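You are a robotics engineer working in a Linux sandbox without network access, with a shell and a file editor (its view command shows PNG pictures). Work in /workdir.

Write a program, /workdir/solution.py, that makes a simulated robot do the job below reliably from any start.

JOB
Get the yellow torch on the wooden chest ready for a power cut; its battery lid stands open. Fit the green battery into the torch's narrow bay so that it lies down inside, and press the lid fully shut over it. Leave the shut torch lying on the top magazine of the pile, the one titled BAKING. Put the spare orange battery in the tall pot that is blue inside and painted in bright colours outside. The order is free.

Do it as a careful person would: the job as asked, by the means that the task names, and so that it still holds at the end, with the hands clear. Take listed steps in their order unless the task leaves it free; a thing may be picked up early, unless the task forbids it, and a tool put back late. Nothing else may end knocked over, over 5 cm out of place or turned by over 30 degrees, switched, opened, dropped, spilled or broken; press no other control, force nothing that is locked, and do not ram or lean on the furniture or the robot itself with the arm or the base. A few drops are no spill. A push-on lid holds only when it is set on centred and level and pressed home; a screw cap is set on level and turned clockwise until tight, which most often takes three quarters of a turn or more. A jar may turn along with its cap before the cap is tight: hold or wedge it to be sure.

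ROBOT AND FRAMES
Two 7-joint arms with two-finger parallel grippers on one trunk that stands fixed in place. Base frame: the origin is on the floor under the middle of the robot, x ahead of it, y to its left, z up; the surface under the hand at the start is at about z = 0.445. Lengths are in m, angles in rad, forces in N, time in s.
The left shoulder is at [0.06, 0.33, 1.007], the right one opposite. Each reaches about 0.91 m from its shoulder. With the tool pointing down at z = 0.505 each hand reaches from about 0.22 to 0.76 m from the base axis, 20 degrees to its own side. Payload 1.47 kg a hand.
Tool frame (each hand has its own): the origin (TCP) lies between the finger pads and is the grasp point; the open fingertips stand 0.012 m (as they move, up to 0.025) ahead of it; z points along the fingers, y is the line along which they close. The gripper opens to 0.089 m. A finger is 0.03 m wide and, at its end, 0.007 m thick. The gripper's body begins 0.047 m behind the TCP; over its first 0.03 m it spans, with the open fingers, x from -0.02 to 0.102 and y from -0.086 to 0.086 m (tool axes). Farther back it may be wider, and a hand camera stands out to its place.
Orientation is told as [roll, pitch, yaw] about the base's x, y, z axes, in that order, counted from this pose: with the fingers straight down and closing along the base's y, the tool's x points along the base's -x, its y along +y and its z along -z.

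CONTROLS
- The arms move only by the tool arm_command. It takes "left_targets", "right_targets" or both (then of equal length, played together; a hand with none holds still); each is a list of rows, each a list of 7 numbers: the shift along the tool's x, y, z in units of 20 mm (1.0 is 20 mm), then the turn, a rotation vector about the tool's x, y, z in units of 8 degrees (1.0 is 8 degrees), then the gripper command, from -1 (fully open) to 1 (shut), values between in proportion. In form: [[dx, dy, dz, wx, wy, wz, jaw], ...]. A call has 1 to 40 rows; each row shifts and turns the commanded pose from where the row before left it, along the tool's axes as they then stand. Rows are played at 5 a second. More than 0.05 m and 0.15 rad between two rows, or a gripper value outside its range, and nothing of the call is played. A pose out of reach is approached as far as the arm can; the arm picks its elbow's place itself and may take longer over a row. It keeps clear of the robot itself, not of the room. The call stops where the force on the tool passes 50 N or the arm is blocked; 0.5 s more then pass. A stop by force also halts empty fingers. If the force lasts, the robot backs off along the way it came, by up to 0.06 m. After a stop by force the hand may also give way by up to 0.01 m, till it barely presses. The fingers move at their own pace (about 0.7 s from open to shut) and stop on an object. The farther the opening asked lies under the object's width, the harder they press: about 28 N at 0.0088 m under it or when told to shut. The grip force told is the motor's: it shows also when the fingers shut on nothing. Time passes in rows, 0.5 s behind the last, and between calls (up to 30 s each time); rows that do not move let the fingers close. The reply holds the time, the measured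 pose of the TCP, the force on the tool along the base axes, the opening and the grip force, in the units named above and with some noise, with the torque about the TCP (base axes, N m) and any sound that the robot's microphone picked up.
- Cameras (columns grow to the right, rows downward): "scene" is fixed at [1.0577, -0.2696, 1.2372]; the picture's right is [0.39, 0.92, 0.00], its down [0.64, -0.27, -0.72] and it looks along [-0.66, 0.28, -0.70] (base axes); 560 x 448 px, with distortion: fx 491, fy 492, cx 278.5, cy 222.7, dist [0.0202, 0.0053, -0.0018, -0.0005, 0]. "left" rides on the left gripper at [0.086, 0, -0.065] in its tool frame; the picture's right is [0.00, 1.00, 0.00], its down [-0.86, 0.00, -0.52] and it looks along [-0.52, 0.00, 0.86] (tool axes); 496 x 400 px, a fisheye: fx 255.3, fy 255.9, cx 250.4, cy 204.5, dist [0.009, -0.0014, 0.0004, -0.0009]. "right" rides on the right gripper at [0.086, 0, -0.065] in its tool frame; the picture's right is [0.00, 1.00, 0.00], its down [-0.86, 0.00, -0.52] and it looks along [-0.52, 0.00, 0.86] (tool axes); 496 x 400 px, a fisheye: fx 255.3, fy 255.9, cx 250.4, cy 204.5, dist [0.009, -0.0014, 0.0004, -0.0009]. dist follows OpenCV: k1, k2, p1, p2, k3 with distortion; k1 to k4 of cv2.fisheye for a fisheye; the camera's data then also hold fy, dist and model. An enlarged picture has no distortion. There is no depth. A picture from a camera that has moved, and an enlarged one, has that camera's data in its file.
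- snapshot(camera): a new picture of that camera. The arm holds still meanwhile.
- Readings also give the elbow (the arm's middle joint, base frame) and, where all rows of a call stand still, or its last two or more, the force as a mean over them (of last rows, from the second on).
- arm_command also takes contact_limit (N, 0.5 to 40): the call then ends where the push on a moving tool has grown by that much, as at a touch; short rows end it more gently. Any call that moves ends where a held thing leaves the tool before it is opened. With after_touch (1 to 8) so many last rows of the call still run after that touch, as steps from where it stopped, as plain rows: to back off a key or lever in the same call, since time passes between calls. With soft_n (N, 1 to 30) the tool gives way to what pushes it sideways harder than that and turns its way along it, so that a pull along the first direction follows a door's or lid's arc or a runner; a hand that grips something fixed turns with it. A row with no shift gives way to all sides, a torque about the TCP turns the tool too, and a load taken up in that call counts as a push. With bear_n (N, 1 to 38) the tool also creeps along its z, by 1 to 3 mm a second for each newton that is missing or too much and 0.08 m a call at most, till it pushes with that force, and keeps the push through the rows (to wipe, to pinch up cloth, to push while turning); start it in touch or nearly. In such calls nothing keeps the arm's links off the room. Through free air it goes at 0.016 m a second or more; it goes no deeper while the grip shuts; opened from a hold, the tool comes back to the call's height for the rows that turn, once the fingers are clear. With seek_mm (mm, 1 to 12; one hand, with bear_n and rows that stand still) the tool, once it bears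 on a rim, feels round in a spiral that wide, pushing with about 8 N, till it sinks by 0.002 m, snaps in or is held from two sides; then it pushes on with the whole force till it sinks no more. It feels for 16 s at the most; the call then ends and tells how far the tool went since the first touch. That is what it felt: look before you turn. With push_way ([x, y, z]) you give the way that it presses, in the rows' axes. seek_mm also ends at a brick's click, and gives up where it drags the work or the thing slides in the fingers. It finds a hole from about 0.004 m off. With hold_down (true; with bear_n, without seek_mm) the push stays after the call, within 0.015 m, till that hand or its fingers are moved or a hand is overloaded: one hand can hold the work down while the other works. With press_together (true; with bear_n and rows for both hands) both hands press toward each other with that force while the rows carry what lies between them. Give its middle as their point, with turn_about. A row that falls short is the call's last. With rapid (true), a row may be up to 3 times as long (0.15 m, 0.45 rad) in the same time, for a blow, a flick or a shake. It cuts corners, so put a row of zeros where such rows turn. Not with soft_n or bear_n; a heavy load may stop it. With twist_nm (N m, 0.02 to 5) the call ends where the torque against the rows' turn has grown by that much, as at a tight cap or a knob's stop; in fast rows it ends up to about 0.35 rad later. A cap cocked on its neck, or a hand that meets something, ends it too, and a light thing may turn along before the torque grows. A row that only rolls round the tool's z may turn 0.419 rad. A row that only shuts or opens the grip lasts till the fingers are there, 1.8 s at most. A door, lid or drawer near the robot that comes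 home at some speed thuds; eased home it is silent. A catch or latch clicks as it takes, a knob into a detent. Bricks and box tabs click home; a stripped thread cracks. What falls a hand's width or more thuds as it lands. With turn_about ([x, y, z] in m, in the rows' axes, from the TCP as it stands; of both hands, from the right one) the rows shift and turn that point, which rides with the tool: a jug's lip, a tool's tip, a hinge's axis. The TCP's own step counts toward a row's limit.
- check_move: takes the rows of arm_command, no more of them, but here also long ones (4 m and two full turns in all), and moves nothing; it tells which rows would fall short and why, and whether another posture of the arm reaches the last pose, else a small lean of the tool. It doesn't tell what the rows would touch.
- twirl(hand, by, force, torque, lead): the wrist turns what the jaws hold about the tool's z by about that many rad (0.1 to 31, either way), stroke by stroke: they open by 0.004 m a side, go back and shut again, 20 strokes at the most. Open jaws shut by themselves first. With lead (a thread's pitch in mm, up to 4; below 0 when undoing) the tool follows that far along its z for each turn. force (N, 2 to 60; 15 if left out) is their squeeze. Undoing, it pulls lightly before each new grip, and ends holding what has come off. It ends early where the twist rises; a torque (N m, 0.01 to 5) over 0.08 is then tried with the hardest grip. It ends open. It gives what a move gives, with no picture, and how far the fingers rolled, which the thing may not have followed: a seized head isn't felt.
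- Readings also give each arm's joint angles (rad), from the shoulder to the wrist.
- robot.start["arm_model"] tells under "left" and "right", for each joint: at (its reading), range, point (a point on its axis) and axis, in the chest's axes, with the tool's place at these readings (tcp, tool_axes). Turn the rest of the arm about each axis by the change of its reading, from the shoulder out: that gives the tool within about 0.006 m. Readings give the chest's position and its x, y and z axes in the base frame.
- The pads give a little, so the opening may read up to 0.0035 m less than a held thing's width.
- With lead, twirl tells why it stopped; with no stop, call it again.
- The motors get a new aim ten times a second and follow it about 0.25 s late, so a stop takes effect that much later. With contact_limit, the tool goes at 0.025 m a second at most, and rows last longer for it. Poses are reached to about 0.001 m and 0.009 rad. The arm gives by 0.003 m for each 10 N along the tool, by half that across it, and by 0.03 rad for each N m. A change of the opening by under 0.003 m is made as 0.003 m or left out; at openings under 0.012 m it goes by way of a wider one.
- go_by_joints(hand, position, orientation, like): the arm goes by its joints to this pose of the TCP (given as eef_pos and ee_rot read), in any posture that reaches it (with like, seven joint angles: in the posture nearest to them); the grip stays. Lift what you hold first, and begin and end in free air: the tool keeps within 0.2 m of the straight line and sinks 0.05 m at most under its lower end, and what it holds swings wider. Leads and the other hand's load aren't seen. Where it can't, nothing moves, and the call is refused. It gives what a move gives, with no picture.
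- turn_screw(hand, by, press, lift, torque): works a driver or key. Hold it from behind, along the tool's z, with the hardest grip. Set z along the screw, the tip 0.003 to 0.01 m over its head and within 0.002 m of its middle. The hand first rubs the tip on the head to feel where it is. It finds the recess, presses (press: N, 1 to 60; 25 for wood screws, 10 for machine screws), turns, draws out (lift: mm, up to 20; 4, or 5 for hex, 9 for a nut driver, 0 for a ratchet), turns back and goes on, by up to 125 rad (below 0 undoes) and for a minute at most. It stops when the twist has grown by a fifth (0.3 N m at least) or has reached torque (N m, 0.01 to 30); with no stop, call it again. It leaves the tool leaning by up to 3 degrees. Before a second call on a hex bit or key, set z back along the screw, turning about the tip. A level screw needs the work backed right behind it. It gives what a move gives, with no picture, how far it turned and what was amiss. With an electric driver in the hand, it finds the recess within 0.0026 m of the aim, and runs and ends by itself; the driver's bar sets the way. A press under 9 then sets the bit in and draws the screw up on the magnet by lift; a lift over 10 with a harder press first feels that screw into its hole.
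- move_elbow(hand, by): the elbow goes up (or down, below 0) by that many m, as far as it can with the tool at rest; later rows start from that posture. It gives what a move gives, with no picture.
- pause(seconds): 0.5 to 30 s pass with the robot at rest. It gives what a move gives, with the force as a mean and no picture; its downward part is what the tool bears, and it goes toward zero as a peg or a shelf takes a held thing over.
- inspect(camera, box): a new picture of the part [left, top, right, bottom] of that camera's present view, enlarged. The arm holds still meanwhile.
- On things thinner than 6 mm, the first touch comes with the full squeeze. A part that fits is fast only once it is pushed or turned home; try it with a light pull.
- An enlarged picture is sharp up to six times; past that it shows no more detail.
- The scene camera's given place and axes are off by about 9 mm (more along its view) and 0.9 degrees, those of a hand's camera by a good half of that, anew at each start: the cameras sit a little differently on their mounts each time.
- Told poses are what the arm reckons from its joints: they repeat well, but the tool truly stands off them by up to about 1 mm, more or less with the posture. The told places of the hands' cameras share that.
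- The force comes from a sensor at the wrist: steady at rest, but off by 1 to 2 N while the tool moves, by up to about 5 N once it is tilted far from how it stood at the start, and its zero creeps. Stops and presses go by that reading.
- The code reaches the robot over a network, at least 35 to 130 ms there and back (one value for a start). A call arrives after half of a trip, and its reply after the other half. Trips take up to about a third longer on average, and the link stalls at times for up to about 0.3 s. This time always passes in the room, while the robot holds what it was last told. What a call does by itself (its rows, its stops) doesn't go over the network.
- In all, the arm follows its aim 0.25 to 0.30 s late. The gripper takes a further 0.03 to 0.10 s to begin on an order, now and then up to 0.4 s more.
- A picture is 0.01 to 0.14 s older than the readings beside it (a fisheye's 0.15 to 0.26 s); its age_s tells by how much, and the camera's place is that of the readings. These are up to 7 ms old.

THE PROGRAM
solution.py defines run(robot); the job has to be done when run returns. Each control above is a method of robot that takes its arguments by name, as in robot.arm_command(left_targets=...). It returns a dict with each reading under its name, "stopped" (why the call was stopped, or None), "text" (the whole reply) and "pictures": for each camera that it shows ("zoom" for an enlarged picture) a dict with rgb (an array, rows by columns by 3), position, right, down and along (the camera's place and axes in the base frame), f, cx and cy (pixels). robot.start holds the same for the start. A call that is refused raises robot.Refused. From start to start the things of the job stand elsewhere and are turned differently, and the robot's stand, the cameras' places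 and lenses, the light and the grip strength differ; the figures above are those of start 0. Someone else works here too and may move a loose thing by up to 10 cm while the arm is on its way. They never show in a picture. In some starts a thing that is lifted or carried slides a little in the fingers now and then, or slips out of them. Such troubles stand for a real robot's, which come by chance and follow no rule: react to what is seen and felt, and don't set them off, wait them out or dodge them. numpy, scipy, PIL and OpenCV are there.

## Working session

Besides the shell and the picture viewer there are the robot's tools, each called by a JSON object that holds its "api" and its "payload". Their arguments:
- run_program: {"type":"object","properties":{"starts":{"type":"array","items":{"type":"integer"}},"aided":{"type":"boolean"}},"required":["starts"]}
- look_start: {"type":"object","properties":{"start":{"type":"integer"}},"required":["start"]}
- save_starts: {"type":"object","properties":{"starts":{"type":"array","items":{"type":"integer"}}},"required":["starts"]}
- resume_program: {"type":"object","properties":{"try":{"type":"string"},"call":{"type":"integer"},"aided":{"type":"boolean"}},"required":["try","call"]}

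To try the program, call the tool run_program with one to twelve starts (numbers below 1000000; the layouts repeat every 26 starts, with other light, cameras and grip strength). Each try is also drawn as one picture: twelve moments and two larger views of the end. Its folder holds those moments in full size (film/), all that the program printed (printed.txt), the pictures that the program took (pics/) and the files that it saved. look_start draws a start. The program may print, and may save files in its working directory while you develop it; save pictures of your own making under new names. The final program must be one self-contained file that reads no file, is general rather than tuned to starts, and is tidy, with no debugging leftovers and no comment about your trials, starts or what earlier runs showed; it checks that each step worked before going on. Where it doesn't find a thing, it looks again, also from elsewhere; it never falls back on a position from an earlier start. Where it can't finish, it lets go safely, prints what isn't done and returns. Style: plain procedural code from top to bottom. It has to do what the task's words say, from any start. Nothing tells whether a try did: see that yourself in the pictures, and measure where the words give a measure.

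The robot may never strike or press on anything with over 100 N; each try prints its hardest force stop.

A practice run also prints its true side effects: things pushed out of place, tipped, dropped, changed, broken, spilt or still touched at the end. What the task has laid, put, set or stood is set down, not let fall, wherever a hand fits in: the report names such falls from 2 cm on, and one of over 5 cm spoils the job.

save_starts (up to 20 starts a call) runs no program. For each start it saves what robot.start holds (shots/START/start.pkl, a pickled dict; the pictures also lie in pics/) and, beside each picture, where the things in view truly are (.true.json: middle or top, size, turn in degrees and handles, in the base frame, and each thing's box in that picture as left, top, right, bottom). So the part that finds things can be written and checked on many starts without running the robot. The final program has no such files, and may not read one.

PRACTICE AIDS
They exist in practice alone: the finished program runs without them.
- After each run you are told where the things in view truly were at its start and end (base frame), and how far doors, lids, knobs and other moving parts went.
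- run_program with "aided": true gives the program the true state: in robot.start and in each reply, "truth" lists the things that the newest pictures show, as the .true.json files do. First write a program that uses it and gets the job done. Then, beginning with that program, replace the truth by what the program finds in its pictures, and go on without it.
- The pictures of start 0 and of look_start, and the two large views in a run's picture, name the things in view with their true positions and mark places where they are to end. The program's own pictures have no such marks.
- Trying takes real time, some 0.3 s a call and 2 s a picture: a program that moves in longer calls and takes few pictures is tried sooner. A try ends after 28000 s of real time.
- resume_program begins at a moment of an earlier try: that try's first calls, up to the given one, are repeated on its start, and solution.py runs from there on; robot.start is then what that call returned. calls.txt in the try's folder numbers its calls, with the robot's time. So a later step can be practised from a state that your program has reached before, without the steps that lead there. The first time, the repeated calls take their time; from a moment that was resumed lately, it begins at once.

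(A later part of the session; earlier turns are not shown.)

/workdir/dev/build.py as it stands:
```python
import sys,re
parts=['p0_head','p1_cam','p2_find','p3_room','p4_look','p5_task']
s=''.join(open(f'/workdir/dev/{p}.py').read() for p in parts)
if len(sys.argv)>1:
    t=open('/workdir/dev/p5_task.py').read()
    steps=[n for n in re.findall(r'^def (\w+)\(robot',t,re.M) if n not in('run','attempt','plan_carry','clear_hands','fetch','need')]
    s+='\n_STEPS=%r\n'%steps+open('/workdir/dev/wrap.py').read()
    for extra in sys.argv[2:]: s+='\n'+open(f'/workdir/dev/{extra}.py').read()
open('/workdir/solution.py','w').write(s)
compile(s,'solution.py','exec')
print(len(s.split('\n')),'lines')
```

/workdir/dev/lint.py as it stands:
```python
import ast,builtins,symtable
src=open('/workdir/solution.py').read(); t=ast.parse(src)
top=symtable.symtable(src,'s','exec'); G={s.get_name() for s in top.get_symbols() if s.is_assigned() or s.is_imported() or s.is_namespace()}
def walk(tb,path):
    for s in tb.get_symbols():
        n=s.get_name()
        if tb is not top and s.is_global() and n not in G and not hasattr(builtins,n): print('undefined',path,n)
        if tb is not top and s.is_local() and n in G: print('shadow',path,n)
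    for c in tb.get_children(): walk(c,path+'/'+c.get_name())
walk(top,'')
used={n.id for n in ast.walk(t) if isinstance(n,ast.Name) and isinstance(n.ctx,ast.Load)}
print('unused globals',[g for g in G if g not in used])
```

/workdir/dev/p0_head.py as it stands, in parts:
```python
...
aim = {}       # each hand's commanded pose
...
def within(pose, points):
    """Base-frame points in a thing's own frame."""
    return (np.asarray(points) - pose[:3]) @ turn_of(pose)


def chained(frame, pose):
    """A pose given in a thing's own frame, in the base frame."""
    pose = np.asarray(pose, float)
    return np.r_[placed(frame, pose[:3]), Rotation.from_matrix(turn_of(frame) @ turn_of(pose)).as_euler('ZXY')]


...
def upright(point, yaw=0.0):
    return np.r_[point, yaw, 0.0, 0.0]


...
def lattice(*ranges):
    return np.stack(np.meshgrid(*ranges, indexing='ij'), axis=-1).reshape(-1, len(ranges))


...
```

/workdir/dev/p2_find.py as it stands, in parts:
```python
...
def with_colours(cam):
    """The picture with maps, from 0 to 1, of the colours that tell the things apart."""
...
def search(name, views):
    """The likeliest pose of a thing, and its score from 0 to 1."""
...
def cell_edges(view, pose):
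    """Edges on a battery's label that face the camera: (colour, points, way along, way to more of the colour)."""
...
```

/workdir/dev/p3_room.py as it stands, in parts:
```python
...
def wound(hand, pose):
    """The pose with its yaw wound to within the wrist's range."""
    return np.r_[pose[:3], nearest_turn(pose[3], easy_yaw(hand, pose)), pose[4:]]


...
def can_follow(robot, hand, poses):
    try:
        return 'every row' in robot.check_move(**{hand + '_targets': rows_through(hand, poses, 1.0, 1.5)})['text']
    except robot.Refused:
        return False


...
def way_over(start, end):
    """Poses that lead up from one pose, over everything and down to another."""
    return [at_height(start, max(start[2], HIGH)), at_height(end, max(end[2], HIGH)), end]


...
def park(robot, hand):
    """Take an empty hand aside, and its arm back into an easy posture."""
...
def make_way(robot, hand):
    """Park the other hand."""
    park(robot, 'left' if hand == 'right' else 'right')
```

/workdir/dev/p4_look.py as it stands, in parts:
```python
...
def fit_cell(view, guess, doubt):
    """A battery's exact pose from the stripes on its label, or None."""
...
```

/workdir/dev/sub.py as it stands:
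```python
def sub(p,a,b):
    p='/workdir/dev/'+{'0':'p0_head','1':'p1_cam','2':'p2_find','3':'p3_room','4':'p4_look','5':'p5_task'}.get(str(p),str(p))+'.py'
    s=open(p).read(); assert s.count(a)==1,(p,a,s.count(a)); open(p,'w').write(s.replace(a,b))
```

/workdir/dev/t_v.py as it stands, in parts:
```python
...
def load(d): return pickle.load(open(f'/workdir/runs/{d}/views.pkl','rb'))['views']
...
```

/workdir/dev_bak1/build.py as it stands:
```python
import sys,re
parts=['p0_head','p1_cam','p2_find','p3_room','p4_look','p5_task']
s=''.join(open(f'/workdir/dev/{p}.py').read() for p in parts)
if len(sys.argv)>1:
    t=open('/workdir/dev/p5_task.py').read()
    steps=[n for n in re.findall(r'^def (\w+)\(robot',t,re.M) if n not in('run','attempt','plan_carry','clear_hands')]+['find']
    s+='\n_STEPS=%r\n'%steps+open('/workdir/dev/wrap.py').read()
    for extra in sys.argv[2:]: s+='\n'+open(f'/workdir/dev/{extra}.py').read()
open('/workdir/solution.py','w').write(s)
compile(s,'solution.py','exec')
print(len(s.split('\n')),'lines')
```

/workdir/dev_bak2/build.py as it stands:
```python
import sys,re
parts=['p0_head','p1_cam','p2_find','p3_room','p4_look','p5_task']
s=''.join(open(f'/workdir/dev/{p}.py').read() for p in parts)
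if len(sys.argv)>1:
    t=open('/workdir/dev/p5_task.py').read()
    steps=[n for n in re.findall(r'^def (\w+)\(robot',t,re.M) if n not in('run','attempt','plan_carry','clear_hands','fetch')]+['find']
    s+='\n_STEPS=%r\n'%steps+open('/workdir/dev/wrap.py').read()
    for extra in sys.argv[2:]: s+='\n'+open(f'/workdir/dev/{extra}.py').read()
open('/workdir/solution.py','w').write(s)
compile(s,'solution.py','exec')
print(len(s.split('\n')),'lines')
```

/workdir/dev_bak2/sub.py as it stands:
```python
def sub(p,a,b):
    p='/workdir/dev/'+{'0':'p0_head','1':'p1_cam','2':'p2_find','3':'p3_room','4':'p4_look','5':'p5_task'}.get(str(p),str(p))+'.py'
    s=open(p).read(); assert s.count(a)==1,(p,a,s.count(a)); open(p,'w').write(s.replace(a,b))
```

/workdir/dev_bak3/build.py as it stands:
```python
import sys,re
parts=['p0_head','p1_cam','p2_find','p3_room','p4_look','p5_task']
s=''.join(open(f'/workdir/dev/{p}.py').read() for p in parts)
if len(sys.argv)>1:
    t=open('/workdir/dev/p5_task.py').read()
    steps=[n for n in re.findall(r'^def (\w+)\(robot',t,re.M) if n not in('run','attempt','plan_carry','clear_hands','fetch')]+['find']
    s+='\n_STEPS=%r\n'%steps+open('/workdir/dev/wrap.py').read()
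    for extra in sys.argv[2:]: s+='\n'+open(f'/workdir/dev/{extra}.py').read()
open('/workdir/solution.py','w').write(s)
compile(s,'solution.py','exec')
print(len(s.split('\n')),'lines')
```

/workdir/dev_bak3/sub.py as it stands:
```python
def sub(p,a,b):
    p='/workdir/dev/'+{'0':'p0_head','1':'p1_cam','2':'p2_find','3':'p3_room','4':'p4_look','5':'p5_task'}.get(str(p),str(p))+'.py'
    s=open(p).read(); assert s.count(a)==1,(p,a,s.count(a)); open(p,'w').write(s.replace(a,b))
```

```bash
cd /workdir; python dev/build.py dev >/dev/null; cat > dev/t_z.py <<'E'
import sys,pickle,numpy as np,cv2
sys.path.insert(0,'.')
import importlib.util
src=''.join(open(f'dev/{p}.py').read() for p in ('p0_head','p1_cam','p2_find','p3_room','p4_look','p5_task'))
exec(src)
d=pickle.load(open(f'runs/{sys.argv[1]}/views.pkl','rb'))
calls=[int(c) for c in sys.argv[2:]]
ims=[]
for v in d['views']:
    if v['call'] in calls:
        im=np.ascontiguousarray(v['cam']['rgb'][...,::-1]); 
        ims.append(cv2.resize(im,(500,int(500*im.shape[0]/im.shape[1]))))
H=max(i.shape[0] for i in ims)
cv2.imwrite('dev/m1.png',np.hstack([np.pad(i,((0,H-i.shape[0]),(0,0),(0,0))) for i in ims]))
E
python dev/t_z.py 033_start18 347 351 367; sed -n 122,150p runs/033_start18/log.txt | cut -c1-330
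```

```text
 166.4 == set_in_bay
 166.4    #124 check: right hand would fall short: row 2, 3, 4, 5 (row 2: the arm is stretched; short by 0.139 m and 0.489 rad; another posture of the arm reaches the last pose)
 166.4    #125 check: right hand would fall short: row 2, 3, 4, 5 (row 2: the arm is stretched; short by 0.117 m and 0.419 rad; another posture of the arm reaches the last pose)
 166.4    #126 check: right hand would fall short: row 2, 3, 4, 5 (row 2: the arm is stretched; short by 0.14 m and 0.506 rad; another posture of the arm reaches the last pose)
 166.4    #127 check: right hand would fall short: row 2, 3, 4, 5 (row 2: the arm is stretched; short by 0.122 m and 0.454 rad; another posture of the arm reaches the last pose)
 166.4    #128 check: right hand would fall short: row 2, 3, 4, 5 (row 2: the arm is stretched; short by 0.117 m and 0.436 rad; another posture of the arm reaches the last pose)
 166.4    #129 check: right hand would fall short: row 2, 3, 4, 5 (row 2: the arm is stretched; short by 0.14 m and 0.524 rad; another posture of the arm reaches the last pose)
 166.4    #130 check: right hand would fall short: row 2, 3, 4, 5 (row 2: the arm is stretched; short by 0.132 m and 0.489 rad; another posture of the arm reaches the last pose)
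 166.4    #131 check: right hand would fall short: row 2, 3, 4, 5 (row 2: the arm is stretched; short by 0.125 m and 0.471 rad; another posture of the arm reaches the last pose)
 166.4    #132 check: right hand would fall short: row 2, 3, 4, 5 (row 2: the arm is stretched; short by 0.108 m and 0.419 rad; another posture of the arm reaches the last pose)
 166.4    #133 check: right hand would fall short: row 2, 3, 4, 5 (row 2: the arm is stretched; short by 0.132 m and 0.489 rad; another posture of the arm reaches the last pose)
 166.4    #134 check: right hand would fall short: row 2, 3, 4, 5 (row 2: the arm is stretched; short by 0.132 m and 0.489 rad; another posture of the arm reaches the last pose)
 166.4    #135 check: right hand would fall short: row 2, 3, 4, 5 (row 2: the arm is stretched; short by 0.124 m and 0.471 rad; another posture of the arm reaches the last pose)
 166.4    #136 check: right hand would fall short: row 2, 3, 4, 5 (row 2: the arm is stretched; short by 0.109 m and 0.419 rad; another posture of the arm reaches the last pose)
 166.4    #137 check: right hand would fall short: row 2, 3, 4, 5 (row 2: the arm is stretched; short by 0.131 m and 0.471 rad; another posture of the arm reaches the last pose)
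 166.4    #138 check: right hand would fall short: row 2, 3, 4, 5 (row 2: the arm is stretched; short by 0.103 m and 0.384 rad; another posture of the arm reaches the last pose)
 166.4    #139 check: right hand would fall short: row 2, 3, 4, 5 (row 2: the arm is stretched; short by 0.132 m and 0.506 rad; another posture of the arm reaches the last pose)
 166.4    #140 check: right hand would fall short: row 2, 3, 4, 5 (row 2: the arm is stretched; short by 0.133 m and 0.471 rad; another posture of the arm reaches the last pose)
 166.4    #141 check: right hand would fall short: row 2, 3, 4, 5 (row 2: the arm is stretched; short by 0.13 m and 0.471 rad; another posture of the arm reaches the last pose)
 166.4    #142 check: right hand would fall short: row 2, 3, 4, 5 (row 2: the arm is stretched; short by 0.108 m and 0.401 rad; another posture of the arm reaches the last pose)
 166.4    #143 check: right hand would fall short: row 2, 3, 4, 5 (row 2: the arm is stretched; short by 0.087 m and 0.332 rad; another posture of the arm reaches the last pose)
 166.4    #144 check: right hand would fall short: row 2, 3, 4, 5 (row 2: the arm is stretched; short by 0.13 m and 0.506 rad; another posture of the arm reaches the last pose)
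 166.4   plan green None 0.2s
 166.4 == relay green
 166.4    #145 check: right hand would fall short: row 2, 3, 4, 5, 6 (row 2: the arm is stretched; short by 0.139 m and 0.489 rad; another posture of the arm reaches the last pose)
 166.4    #146 check: right hand would fall short: row 2, 3, 4, 5, 6, 7 (row 2: the arm is stretched; short by 0.045 m and 0.541 rad; another posture of the arm reaches the last pose)
 166.4    #147 check: right hand would fall short: row 2, 3, 4, 5, 6 (row 2: the arm is stretched; short by 0.117 m and 0.419 rad; another posture of the arm reaches the last pose)
 166.4    #148 check: right hand would fall short: row 2, 3, 4, 5, 6, 7 (row 2: the arm is stretched; short by 0.065 m and 0.803 rad; another posture of the arm reaches the last pose)
 166.4    #149 check: right hand would fall short: row 2, 3, 4, 5, 6 (row 2: the arm is stretched; short by 0.14 m and 0.506 rad; another posture of the arm reaches the last pose)
```

View /workdir/dev/m1.png

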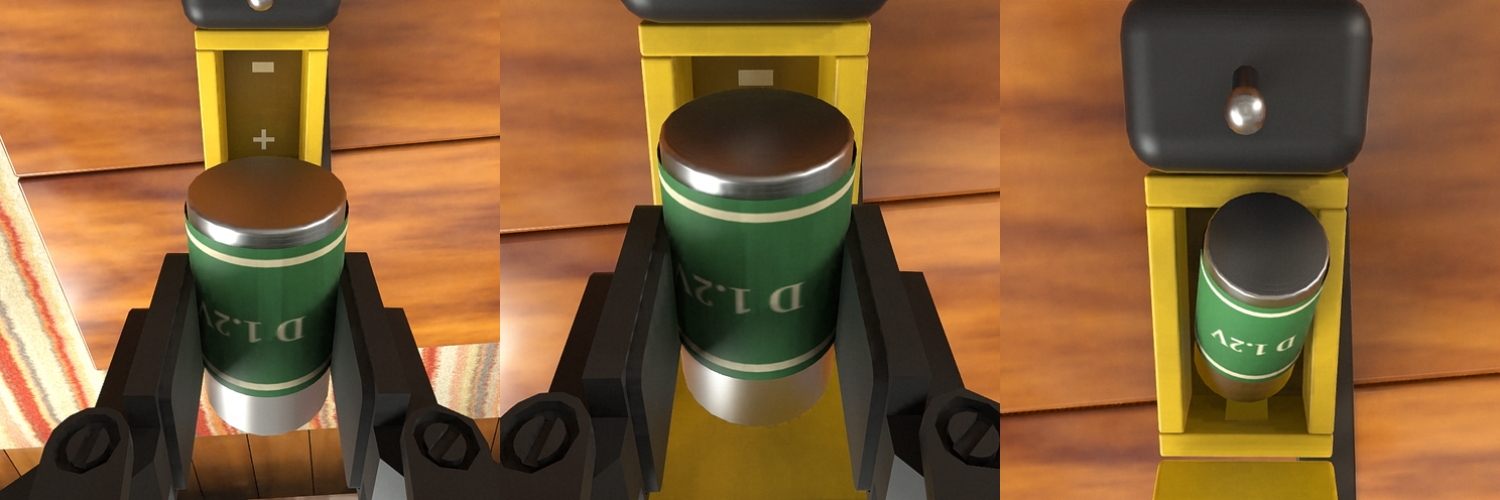

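```bash
cd /workdir; sed -n 104,121p runs/033_start18/log.txt | cut -c1-200; sed -n 257,312p runs/033_start18/log.txt | grep -v check: | cut -c1-200; echo; for f in runs/0[12]*/log.txt runs/03*/log.txt; do n=$(grep -c "check:" $f); [ $n -gt 0 ] && echo $f $n; done; python - <<'E'
import glob,re
for f in sorted(glob.glob('runs/0[123]*/log.txt')):
    t=open(f).read().split('\n')
    on=False;out=[]
    for l in t:
        if '== carry_low' in l and 'green' in last: on=True
        if '== grasp' in l: last=l
        if '== let_go' in l or '!!' in l: on=False
        m=re.search(r'fit pale (\S+) (\S+) .*change \[(.*?)\| \S+ \S+ (\S+)\] err\((.*?)\|',l)
        if on and m: out.append('%s p%s (%s)'%(m.group(1),m.group(4),m.group(5).strip()))
    if out: print(f.split('/')[1],'; '.join(out))
E
```

```text
 148.9    #110 r n1 [346.6 -317.3 644.7 | -120.3 0.2 0.4] F [-0.2, 0.1, -1.0] w 0.0329 q(13,35,-24,145,-98,-14,32) 
 153.5    #111 r n20 [346.2 -317.3 568.6 | -120.3 0.1 0.2] F [0.2, -0.1, -0.9] w 0.0329 q(-20,49,8,135,-121,7,46) 
 153.5 == let_go right
 154.5    #112 r n1 [346.2 -317.3 568.6 | -120.3 0.1 0.2] F [0.3, 0.0, 0.1] w 0.0376 q(-20,49,8,135,-121,7,47)  heard: thud
 156.1    #113 r n5 [346.6 -317.4 608.1 | -120.3 0.1 0.2] F [0.5, 0.0, 0.1] w 0.0376 q(-14,40,2,140,-112,1,39) 
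 157.4    #114 r n2 [346.8 -317.1 660.0 | -120.3 0.2 0.3] F [0.2, 0.2, -0.2] w 0.0376 q(23,35,-34,144,-106,-20,42) 
 157.4 == pot_holds_orange right
 159.6    #116 r n4 [316.3 -369.1 659.2 | -120.3 0.1 0.2] F [0.1, -0.2, -0.3] w 0.0888 q(-8,28,-16,151,-102,-8,20) 
 160.7    #118 truth r[0.678, -0.061, 0.461]/-55.0/0 lid 100.0 t[0.567, -0.242, 0.473]/-95.0/0 r[0.346, -0.317, 0.465]/-30.0/36 p[0.345, -0.318, 0.52]/114.0/0
 160.7   search pot 1 1.00 [345.4 -318.2 595.0 | 0.0 0.0 0.0] err(-0.3 0.4 75.0 | 156.0) tilt 0 0.0s
 160.7 == fit_green
 160.7 == come_over_torch
 165.2    #120 r n18 [598.8 -245.4 660.3 | -5.6 0.1 -0.1] F [0.3, 0.0, 0.1] w 0.0888 q(22,76,-34,54,-140,-59,-5) 
 166.4    #122 truth r[0.678, -0.061, 0.461]/-55.0/0 lid 100.0 t[0.567, -0.242, 0.473]/-95.0/0 r[0.346, -0.317, 0.465]/-30.0/36 p[0.345, -0.318, 0.52]/114.0/0
 166.4   search green 1 0.95 [677.0 -62.1 460.7 | 34.2 0.0 0.0] err(-1.4 -0.3 -0.3 | -0.8) tilt 0 0.1s
 166.4   search torch 1 0.94 [565.8 -240.2 445.0 | -5.2 0.0 0.0] err(-1.4 1.7 0.0 | -0.2) tilt 0 0.1s
 166.4 == green_on_torch right
 166.4   fit light 1.00 1.00 [567.9 -240.4 443.9 | -5.1 0.0 0.0] change [2.1 -0.0 -1.1 | 0.0 0.0 0.0] err(0.7 1.7 -1.1 | -0.1) tilt 0
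 166.4 == push_clear green
 188.0    #298 r n2 [598.7 -245.0 720.1 | -5.7 0.2 -0.2] F [0.4, 0.3, 0.5] w 0.0888 q(23,69,-36,59,-141,-62,-6) 
 191.2    #299 joints r [459.4 -529.8 720.1 | -177.6 -0.1 0.2] q(-48,26,19,133,-20,24,-14) None
 196.7    #302 l n21 [699.6 -4.4 658.7 | 45.3 -30.0 0.5] F [-0.1, -0.1, 0.8] w 0.0 q(-3,75,37,77,-62,16,-76) 
 204.5    #303 l n18 [700.1 -3.0 480.4 | 45.4 -30.1 0.3] F [0.1, -0.2, 0.9] w 0.0 q(9,111,42,36,-54,16,-98) 
 209.3    #304 l n21 [642.0 -61.5 479.5 | 45.1 -29.8 -0.3] F [0.4, 0.1, 0.9] w 0.0 q(14,103,29,48,-67,9,-70) 
 211.1    #305 l n5 [641.3 -61.7 660.4 | 45.1 -29.9 -0.1] F [0.2, 0.1, 0.9] w 0.0 q(7,69,28,83,-68,11,-58) 
 211.1 !! relay the green lay where the fingers could not take it

runs/014_start4/log.txt 1
runs/015_start3/log.txt 1
runs/016_start3/log.txt 47
runs/017_start37/log.txt 6
runs/017_start38/log.txt 1
runs/019_start37/log.txt 6
runs/024_start62/log.txt 1
runs/033_start18/log.txt 174Traceback (most recent call last):
  File "<stdin>", line 6, in <module>
NameError: name 'last' is not defined. Did you mean: 'list'?
```

```bash
cd /workdir; python - <<'E'
import glob,re
import numpy as np
for f in sorted(glob.glob('runs/0[123]*/log.txt')):
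    t=open(f).read().split('\n')
    on=False;out=[];last=''
    for l in t:
        if '== carry_low' in l and 'green' in last: on=True
        if '== grasp' in l: last=l
        if '== let_go' in l or '!!' in l: on=False
        m=re.search(r'fit pale (\S+) (\S+) .*change \[(.*?)\| \S+ \S+ (\S+)\] err\((.*?)\|',l)
        if on and m: out.append('%s p%s (%s)'%(m.group(1),m.group(4),m.group(5).strip()))
    if out: print(f.split('/')[1],'; '.join(out))
print()
for f in sorted(glob.glob('runs/0[123]*/log.txt')):
    t=open(f).read().split('\n'); step='';bad={}
    for l in t:
        m=re.search(r'== (pot_orange|fit_green|shut_lid|lay_torch|take_stock|survey_chest)',l)
        if m: step=m.group(1)
        m=re.search(r' ([lr]) n\d+ .* q\((.*?)\)',l)
        if m:
            q=[int(v) for v in m.group(2).split(',')]
            if q[5]<0 or abs(q[4])>95: bad.setdefault(step,[]).append((q[4],q[5]))
    if bad: print(f.split('/')[1],{k:(len(v),min(v,key=lambda a:a[1]),max(v,key=lambda a:abs(a[0]))) for k,v in bad.items()})
E
```

```text
015_start3 0.86 p0.1 (1.3 0.3 -0.9); 0.89 p-0.1 (1.4 -0.2 0.0)
015_start4 0.88 p-0.1 (0.6 1.3 0.2); 0.90 p-0.1 (0.9 1.7 0.2)
015_start7 0.95 p0.4 (0.0 1.7 -0.9); 0.95 p-0.1 (0.0 2.4 -0.7); 0.92 p0.6 (-0.1 1.8 -1.0); 0.93 p-0.1 (0.3 2.1 -0.6); 0.93 p0.4 (0.2 2.1 -0.7); 0.92 p-0.1 (-0.3 1.8 -0.5); 0.91 p0.3 (0.0 1.7 -0.9); 0.92 p-0.1 (0.2 1.7 -0.6)
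016_start3 0.86 p0.5 (0.7 0.2 0.3); 0.88 p-0.0 (0.5 0.2 0.6)
016_start4 0.90 p0.4 (1.0 1.1 -0.1); 0.90 p-0.0 (1.3 1.2 0.0); 0.88 p0.1 (1.1 0.8 -0.4); 0.90 p0.1 (0.7 1.1 0.7); 0.89 p-0.0 (0.5 1.5 0.1); 0.91 p-0.1 (1.3 1.3 0.5); 0.87 p0.4 (0.5 1.5 -0.2); 0.90 p-0.1 (0.6 1.5 -0.1); 0.87 p0.2 (0.8 1.7 0.6); 0.90 p-0.1 (0.7 1.3 0.2)
016_start7 0.96 p0.3 (-0.2 2.0 -0.9); 0.95 p-0.0 (-0.4 1.9 -0.6); 0.95 p0.2 (-1.5 1.2 -0.3); 0.92 p0.1 (-1.1 0.4 0.3); 0.94 p0.4 (-1.3 1.1 -0.4); 0.94 p-0.1 (-1.2 1.3 0.2)
016_start9 0.85 p0.3 (-1.1 0.3 0.6); 0.89 p-0.1 (-1.3 -0.2 0.7); 0.86 p0.3 (-1.4 -0.4 0.9); 0.88 p-0.0 (-1.0 0.2 0.8)
017_start26 0.93 p0.2 (-0.3 0.7 0.6); 0.91 p0.1 (-1.0 0.3 0.6)
017_start27 0.91 p0.1 (-0.7 0.2 1.8); 0.90 p0.1 (-0.2 0.3 2.0)
017_start28 0.87 p0.4 (0.6 1.4 0.5); 0.90 p-0.1 (0.3 1.5 1.1)
017_start31 0.76 p-5.7 (3.4 -0.3 0.8); 0.78 p-0.3 (3.8 0.1 -0.1)
017_start34 0.95 p0.2 (-0.4 1.7 -0.4); 0.95 p0.0 (-0.9 1.9 0.3)
017_start37 0.87 p0.3 (-0.7 0.3 0.1); 0.87 p-0.0 (-0.2 1.4 -0.7)
017_start38 0.90 p0.4 (0.1 -0.1 1.1); 0.91 p0.0 (-0.0 -0.4 0.3)
019_start36 0.81 p-6.3 (4.0 1.4 -1.6); 0.90 p6.3 (0.9 1.3 -2.0)
019_start37 0.79 p-4.2 (2.7 0.7 0.1); 0.86 p4.3 (-0.2 1.1 -0.4)
024_start54 0.87 p0.6 (0.6 1.5 0.5); 0.88 p-0.1 (1.3 1.8 -0.3)
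024_start55 0.87 p0.0 (0.1 -1.3 1.5); 0.89 p0.1 (0.6 -0.3 1.3)
024_start58 0.90 p0.2 (-1.5 1.6 0.6); 0.91 p0.1 (-1.4 1.0 0.5)
024_start59 0.93 p0.2 (0.2 1.4 0.7); 0.94 p0.0 (-0.5 0.6 -0.3)
024_start61 0.88 p0.3 (0.8 0.9 0.2); 0.88 p-0.1 (0.5 0.6 1.0)
024_start62 0.86 p0.4 (-0.4 0.4 -0.9); 0.92 p-0.1 (-0.0 0.8 -0.5)
025_start53 0.85 p0.3 (-0.5 0.5 0.1); 0.90 p0.0 (0.1 0.7 -0.1)
025_start56 0.87 p-0.0 (-1.2 -0.3 0.4); 0.90 p0.0 (-1.2 -1.3 1.2)
025_start57 0.87 p-0.0 (-1.5 -0.7 1.6); 0.92 p0.0 (-1.5 -1.1 1.0)
025_start64 0.89 p0.4 (0.8 -0.0 -0.8); 0.91 p-0.2 (1.1 -0.4 -0.5)
025_start80 0.90 p0.3 (0.3 0.8 -0.1); 0.92 p0.0 (0.4 0.8 -0.2)
031_start84 0.90 p0.2 (-0.0 -0.1 0.7); 0.91 p-0.2 (1.0 -0.4 0.5)
033_start18 0.80 p-6.8 (2.2 1.8 -0.1); 0.60 p1.5 (2.0 1.8 -1.2); 0.76 p-1.9 (4.4 1.9 -2.3); 0.90 p0.3 (-0.7 1.9 -0.9); 0.90 p-0.0 (-0.1 2.0 -1.0)

019_start37 {'pot_orange': (5, (-100, 39), (-111, 41)), 'fit_green': (22, (-102, 60), (-124, 79)), 'take_stock': (9, (-96, 85), (-118, 94))}
020_start37 {'': (1, (-113, 102), (-113, 102))}
024_start54 {'pot_orange': (3, (-103, 14), (-113, 17)), 'fit_green': (10, (-53, -16), (-58, -11)), 'shut_lid': (5, (-48, -34), (-67, -1)), 'lay_torch': (4, (2, -6), (3, -3))}
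024_start58 {'pot_orange': (5, (-13, -14), (-16, -3))}
024_start59 {'pot_orange': (2, (-75, -1), (-75, -1))}
024_start61 {'pot_orange': (2, (-96, 34), (-96, 34))}
024_start62 {'pot_orange': (2, (-22, -3), (-22, -3))}
025_start53 {'lay_torch': (4, (-3, -10), (-4, -8))}
025_start57 {'pot_orange': (6, (-43, -21), (-54, -16))}
025_start80 {'pot_orange': (3, (-103, 13), (-112, 17)), 'fit_green': (4, (-75, -16), (-78, -10)), 'lay_torch': (4, (3, -5), (4, -3))}
026_start52 {'take_stock': (22, (-14, -25), (-146, 16))}
027_start52 {'take_stock': (19, (-83, -4), (-144, 20)), 'shut_lid': (2, (-115, 1), (-134, 12))}
028_start84 {'survey_chest': (5, (-25, -84), (-25, -84))}
029_start84 {'': (7, (-31, -82), (-53, -66))}
030_start84 {'pot_orange': (5, (-38, -8), (-41, -7))}
031_start84 {'pot_orange': (7, (-8, -75), (-102, 14)), 'fit_green': (4, (27, -70), (30, -68))}
033_start18 {'pot_orange': (19, (-112, -23), (-121, 7)), 'take_stock': (2, (-93, -7), (-108, 0)), 'fit_green': (2, (-141, -62), (-141, -62))}
```

```bash
cd /workdir; python - <<'E'
import sys; sys.path.insert(0,'dev')
from sub import sub
sub(4,'''    for shift in (0.0, 0.005, -0.005):
        start = chained(guess, [shift, 0, 0, 0, 0, 0])
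        pose, shares = fit_edges(view, cell_edges(view, start), start, np.array(doubt))
        if np.mean(shares) > 0.7:
            return pose
    return None
''','''    best, best_share = None, 0.7
    for drop, shift in lattice([0.0, 0.004, 0.008], [0.0, 0.004, -0.004]):
        start = chained(guess, [shift, 0, -drop, 0, 0, 0])
        pose, shares = fit_edges(view, cell_edges(view, start), start, np.array(doubt))
        if np.mean(shares) > best_share:
            best, best_share = pose, np.mean(shares)
        if best_share > 0.84:
            break
    return best
''')
sub(3,'''    park(robot, 'left' if hand == 'right' else 'right')
''','''    park(robot, 'left' if hand == 'right' else 'right')


def can_work(robot, hand, start, onward):
    """Whether an empty hand can come down to a pose and go on through others, if need be from its parking place."""
    make_way(robot, hand)
    if can_follow(robot, hand, way_over(aim[hand], start) + onward):
        return True
    park(robot, hand)
    return can_follow(robot, hand, way_over(aim[hand], start) + onward)
''')
sub(5,'''                make_way(robot, hand)
                if can_follow(robot, hand, way_over(aim[hand], start) + way_over(start, end)):
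''','''                if can_work(robot, hand, start, way_over(start, end)):
''')
sub(5,'''        make_way(robot, hand)
        start = wound(hand, poses[0])
        end = np.r_[poses[-1][:3], start[3:]]
        if can_follow(robot, hand, way_over(aim[hand], start) + [end]):
''','''        start = wound(hand, poses[0])
        end = np.r_[poses[-1][:3], start[3:]]
        if can_work(robot, hand, start, [end]):
''')
sub(5,'''        make_way(robot, hand)
        if can_follow(robot, hand, way_over(aim[hand], start) + [end]):
''','''        if can_work(robot, hand, start, [end]):
''')
E
cat > dev/t_inhand.py <<'E'
import sys,pickle,numpy as np,cv2,glob,time
exec(''.join(open(f'dev/{p}.py').read() for p in ('p0_head','p1_cam','p2_find','p3_room','p4_look','p5_task')))
fe=fit_edges; log=[]
def fit_edges(*a):
    r=fe(*a); log.append(np.mean(r[1])); return r
for run in sys.argv[1:]:
    d=pickle.load(open(f'{run}/views.pkl','rb'))
    for v in d['views']:
        h=v['hand']
        if v['cam'].get('model')=='fisheye' or v['loads'].get(h,[''])[0]!='green': continue
        close=with_colours(v['cam']); cell=chained(v['pose'],v['loads'][h][1]); log.clear(); t=time.process_time()
        r=fit_cell(close,cell,[0.004,0.001,0.003,0.01,0.0,0.08])
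        tr=min([t for t in v['truth'] if t['name']=='rechargeable battery'],key=lambda t:np.linalg.norm(cell[:3]-t['centre'])) if v['truth'] else None
        e=within(upright(tr['centre'],cell[3]),r[:3])*1e3 if tr and r is not None else None
        print(run,v['call'],np.round(log,2),None if r is None else np.round(np.degrees(r[5]),1),'err',None if e is None else np.round(e,1),'tilt',tr and tr['tilt'],'%.2fs'%(time.process_time()-t))
E
python dev/t_inhand.py runs/017_start31 runs/019_start36 runs/019_start37 runs/033_start18 runs/025_start53
```

```text
runs/017_start31 87 [0.76 0.76 0.84 0.83 0.83 0.5  0.47 0.85] -0.7 err [ 1.6 -0.3 -0.8] tilt 5 0.27s
runs/017_start31 91 [0.78 0.78 0.59 0.84 0.85] 4.8 err [ 1.3  0.1 -1.1] tilt 8 0.17s
runs/019_start36 154 [0.77 0.33 0.91] 0.8 err [-0.3  1.3 -1.2] tilt 2 0.10s
runs/019_start36 238 [0.76 0.79 0.86] 0.9 err [-0.6  0.9 -1. ] tilt 8 0.10s
runs/019_start36 289 [0.87] 1.0 err [ 0.2  0.8 -1. ] tilt 12 0.03s
runs/019_start36 340 [0.81 0.33 0.88] 0.8 err [-0.6  1.5 -1.5] tilt 0 0.10s
runs/019_start36 344 [0.9] 6.1 err [ 0.9  1.3 -2. ] tilt 6 0.03s
runs/019_start37 90 [0.79 0.79 0.86] 0.3 err [-0.8  0.8 -0.2] tilt 0 0.10s
runs/019_start37 94 [0.86] 4.2 err [-0.2  1.1 -0.4] tilt 4 0.03s
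runs/033_start18 347 [0.8  0.35 0.92] 0.0 err [-1.  2. -1.] tilt 19 0.10s
runs/033_start18 351 [0.6  0.76 0.57 0.92] 6.1 err [-0.2  1.9 -1.6] tilt 20 0.13s
runs/033_start18 594 [0.9] 0.5 err [-0.7  1.9 -0.9] tilt 54 0.03s
runs/033_start18 598 [0.9] 0.3 err [-0.  2. -1.] tilt 54 0.03s
runs/025_start53 89 [0.85] 0.4 err [-0.4  0.5  0.1] tilt 0 0.03s
runs/025_start53 93 [0.9] -0.1 err [ 0.1  0.7 -0.1] tilt 0 0.03s
```

```bash
cd /workdir; python - <<'E'
import sys; sys.path.insert(0,'dev')
from sub import sub
sub(4,"best_share > 0.84","best_share > 0.88")
E
python dev/build.py && python dev/lint.py | tail -5; cp solution.py final_v3.py; rm -rf dev_bak4; mkdir dev_bak4; cp dev/*.py dev_bak4/; cat dev/verify.py; python dev/verify.py runs/032_start13 runs/032_start14 runs/032_start15 runs/032_start16 runs/032_start17 runs/032_start18; python dev/build.py dev
```

```text
1451 lines
shadow /lay_torch hand
shadow /clear_hands hand
shadow /park_hands hand
shadow /run hand
unused globals ['run']
"""per run: look into the pot, last zoom (battery in bay), last hand picture (torch on pile), last scene frame"""
import sys,glob,cv2,numpy as np,os
rows=[]
for r in sys.argv[1:]:
    P=sorted(glob.glob(r+'/pics/*_left.png')+glob.glob(r+'/pics/*_right.png'))
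    def blue(p):
        h=cv2.cvtColor(cv2.imread(p),cv2.COLOR_BGR2HSV); m=(h[...,0]>88)&(h[...,0]<108)&(h[...,1]>70); return m
    B=[(blue(p).sum(),p) for p in P]; top=max(B)[0]
    pot=[p for n,p in B if n>.8*top][-1]; ys,xs=np.nonzero(blue(pot)); cx,cy=int(np.median(xs)),int(np.median(ys))
    im=cv2.copyMakeBorder(cv2.imread(pot),120,120,120,120,0)[cy:cy+240,cx:cx+240]
    F=sorted(glob.glob(r+'/film/*.png'))
    t=[im,cv2.imread(sorted(glob.glob(r+'/pics/*_zoom.png'))[-1]),cv2.imread(P[-1])[:,48:448]]
    t=[cv2.resize(x,(210,210),interpolation=cv2.INTER_AREA) for x in t]
    row=np.hstack(t); cv2.putText(row,r.split('start')[1],(4,22),0,.8,(255,255,255),2); rows.append(row)
if len(rows)%2: rows.append(0*rows[0])
cv2.imwrite('/workdir/dev/m1.png',np.vstack([np.hstack(rows[i:i+2]) for i in range(0,len(rows),2)]))
1532 lines
```

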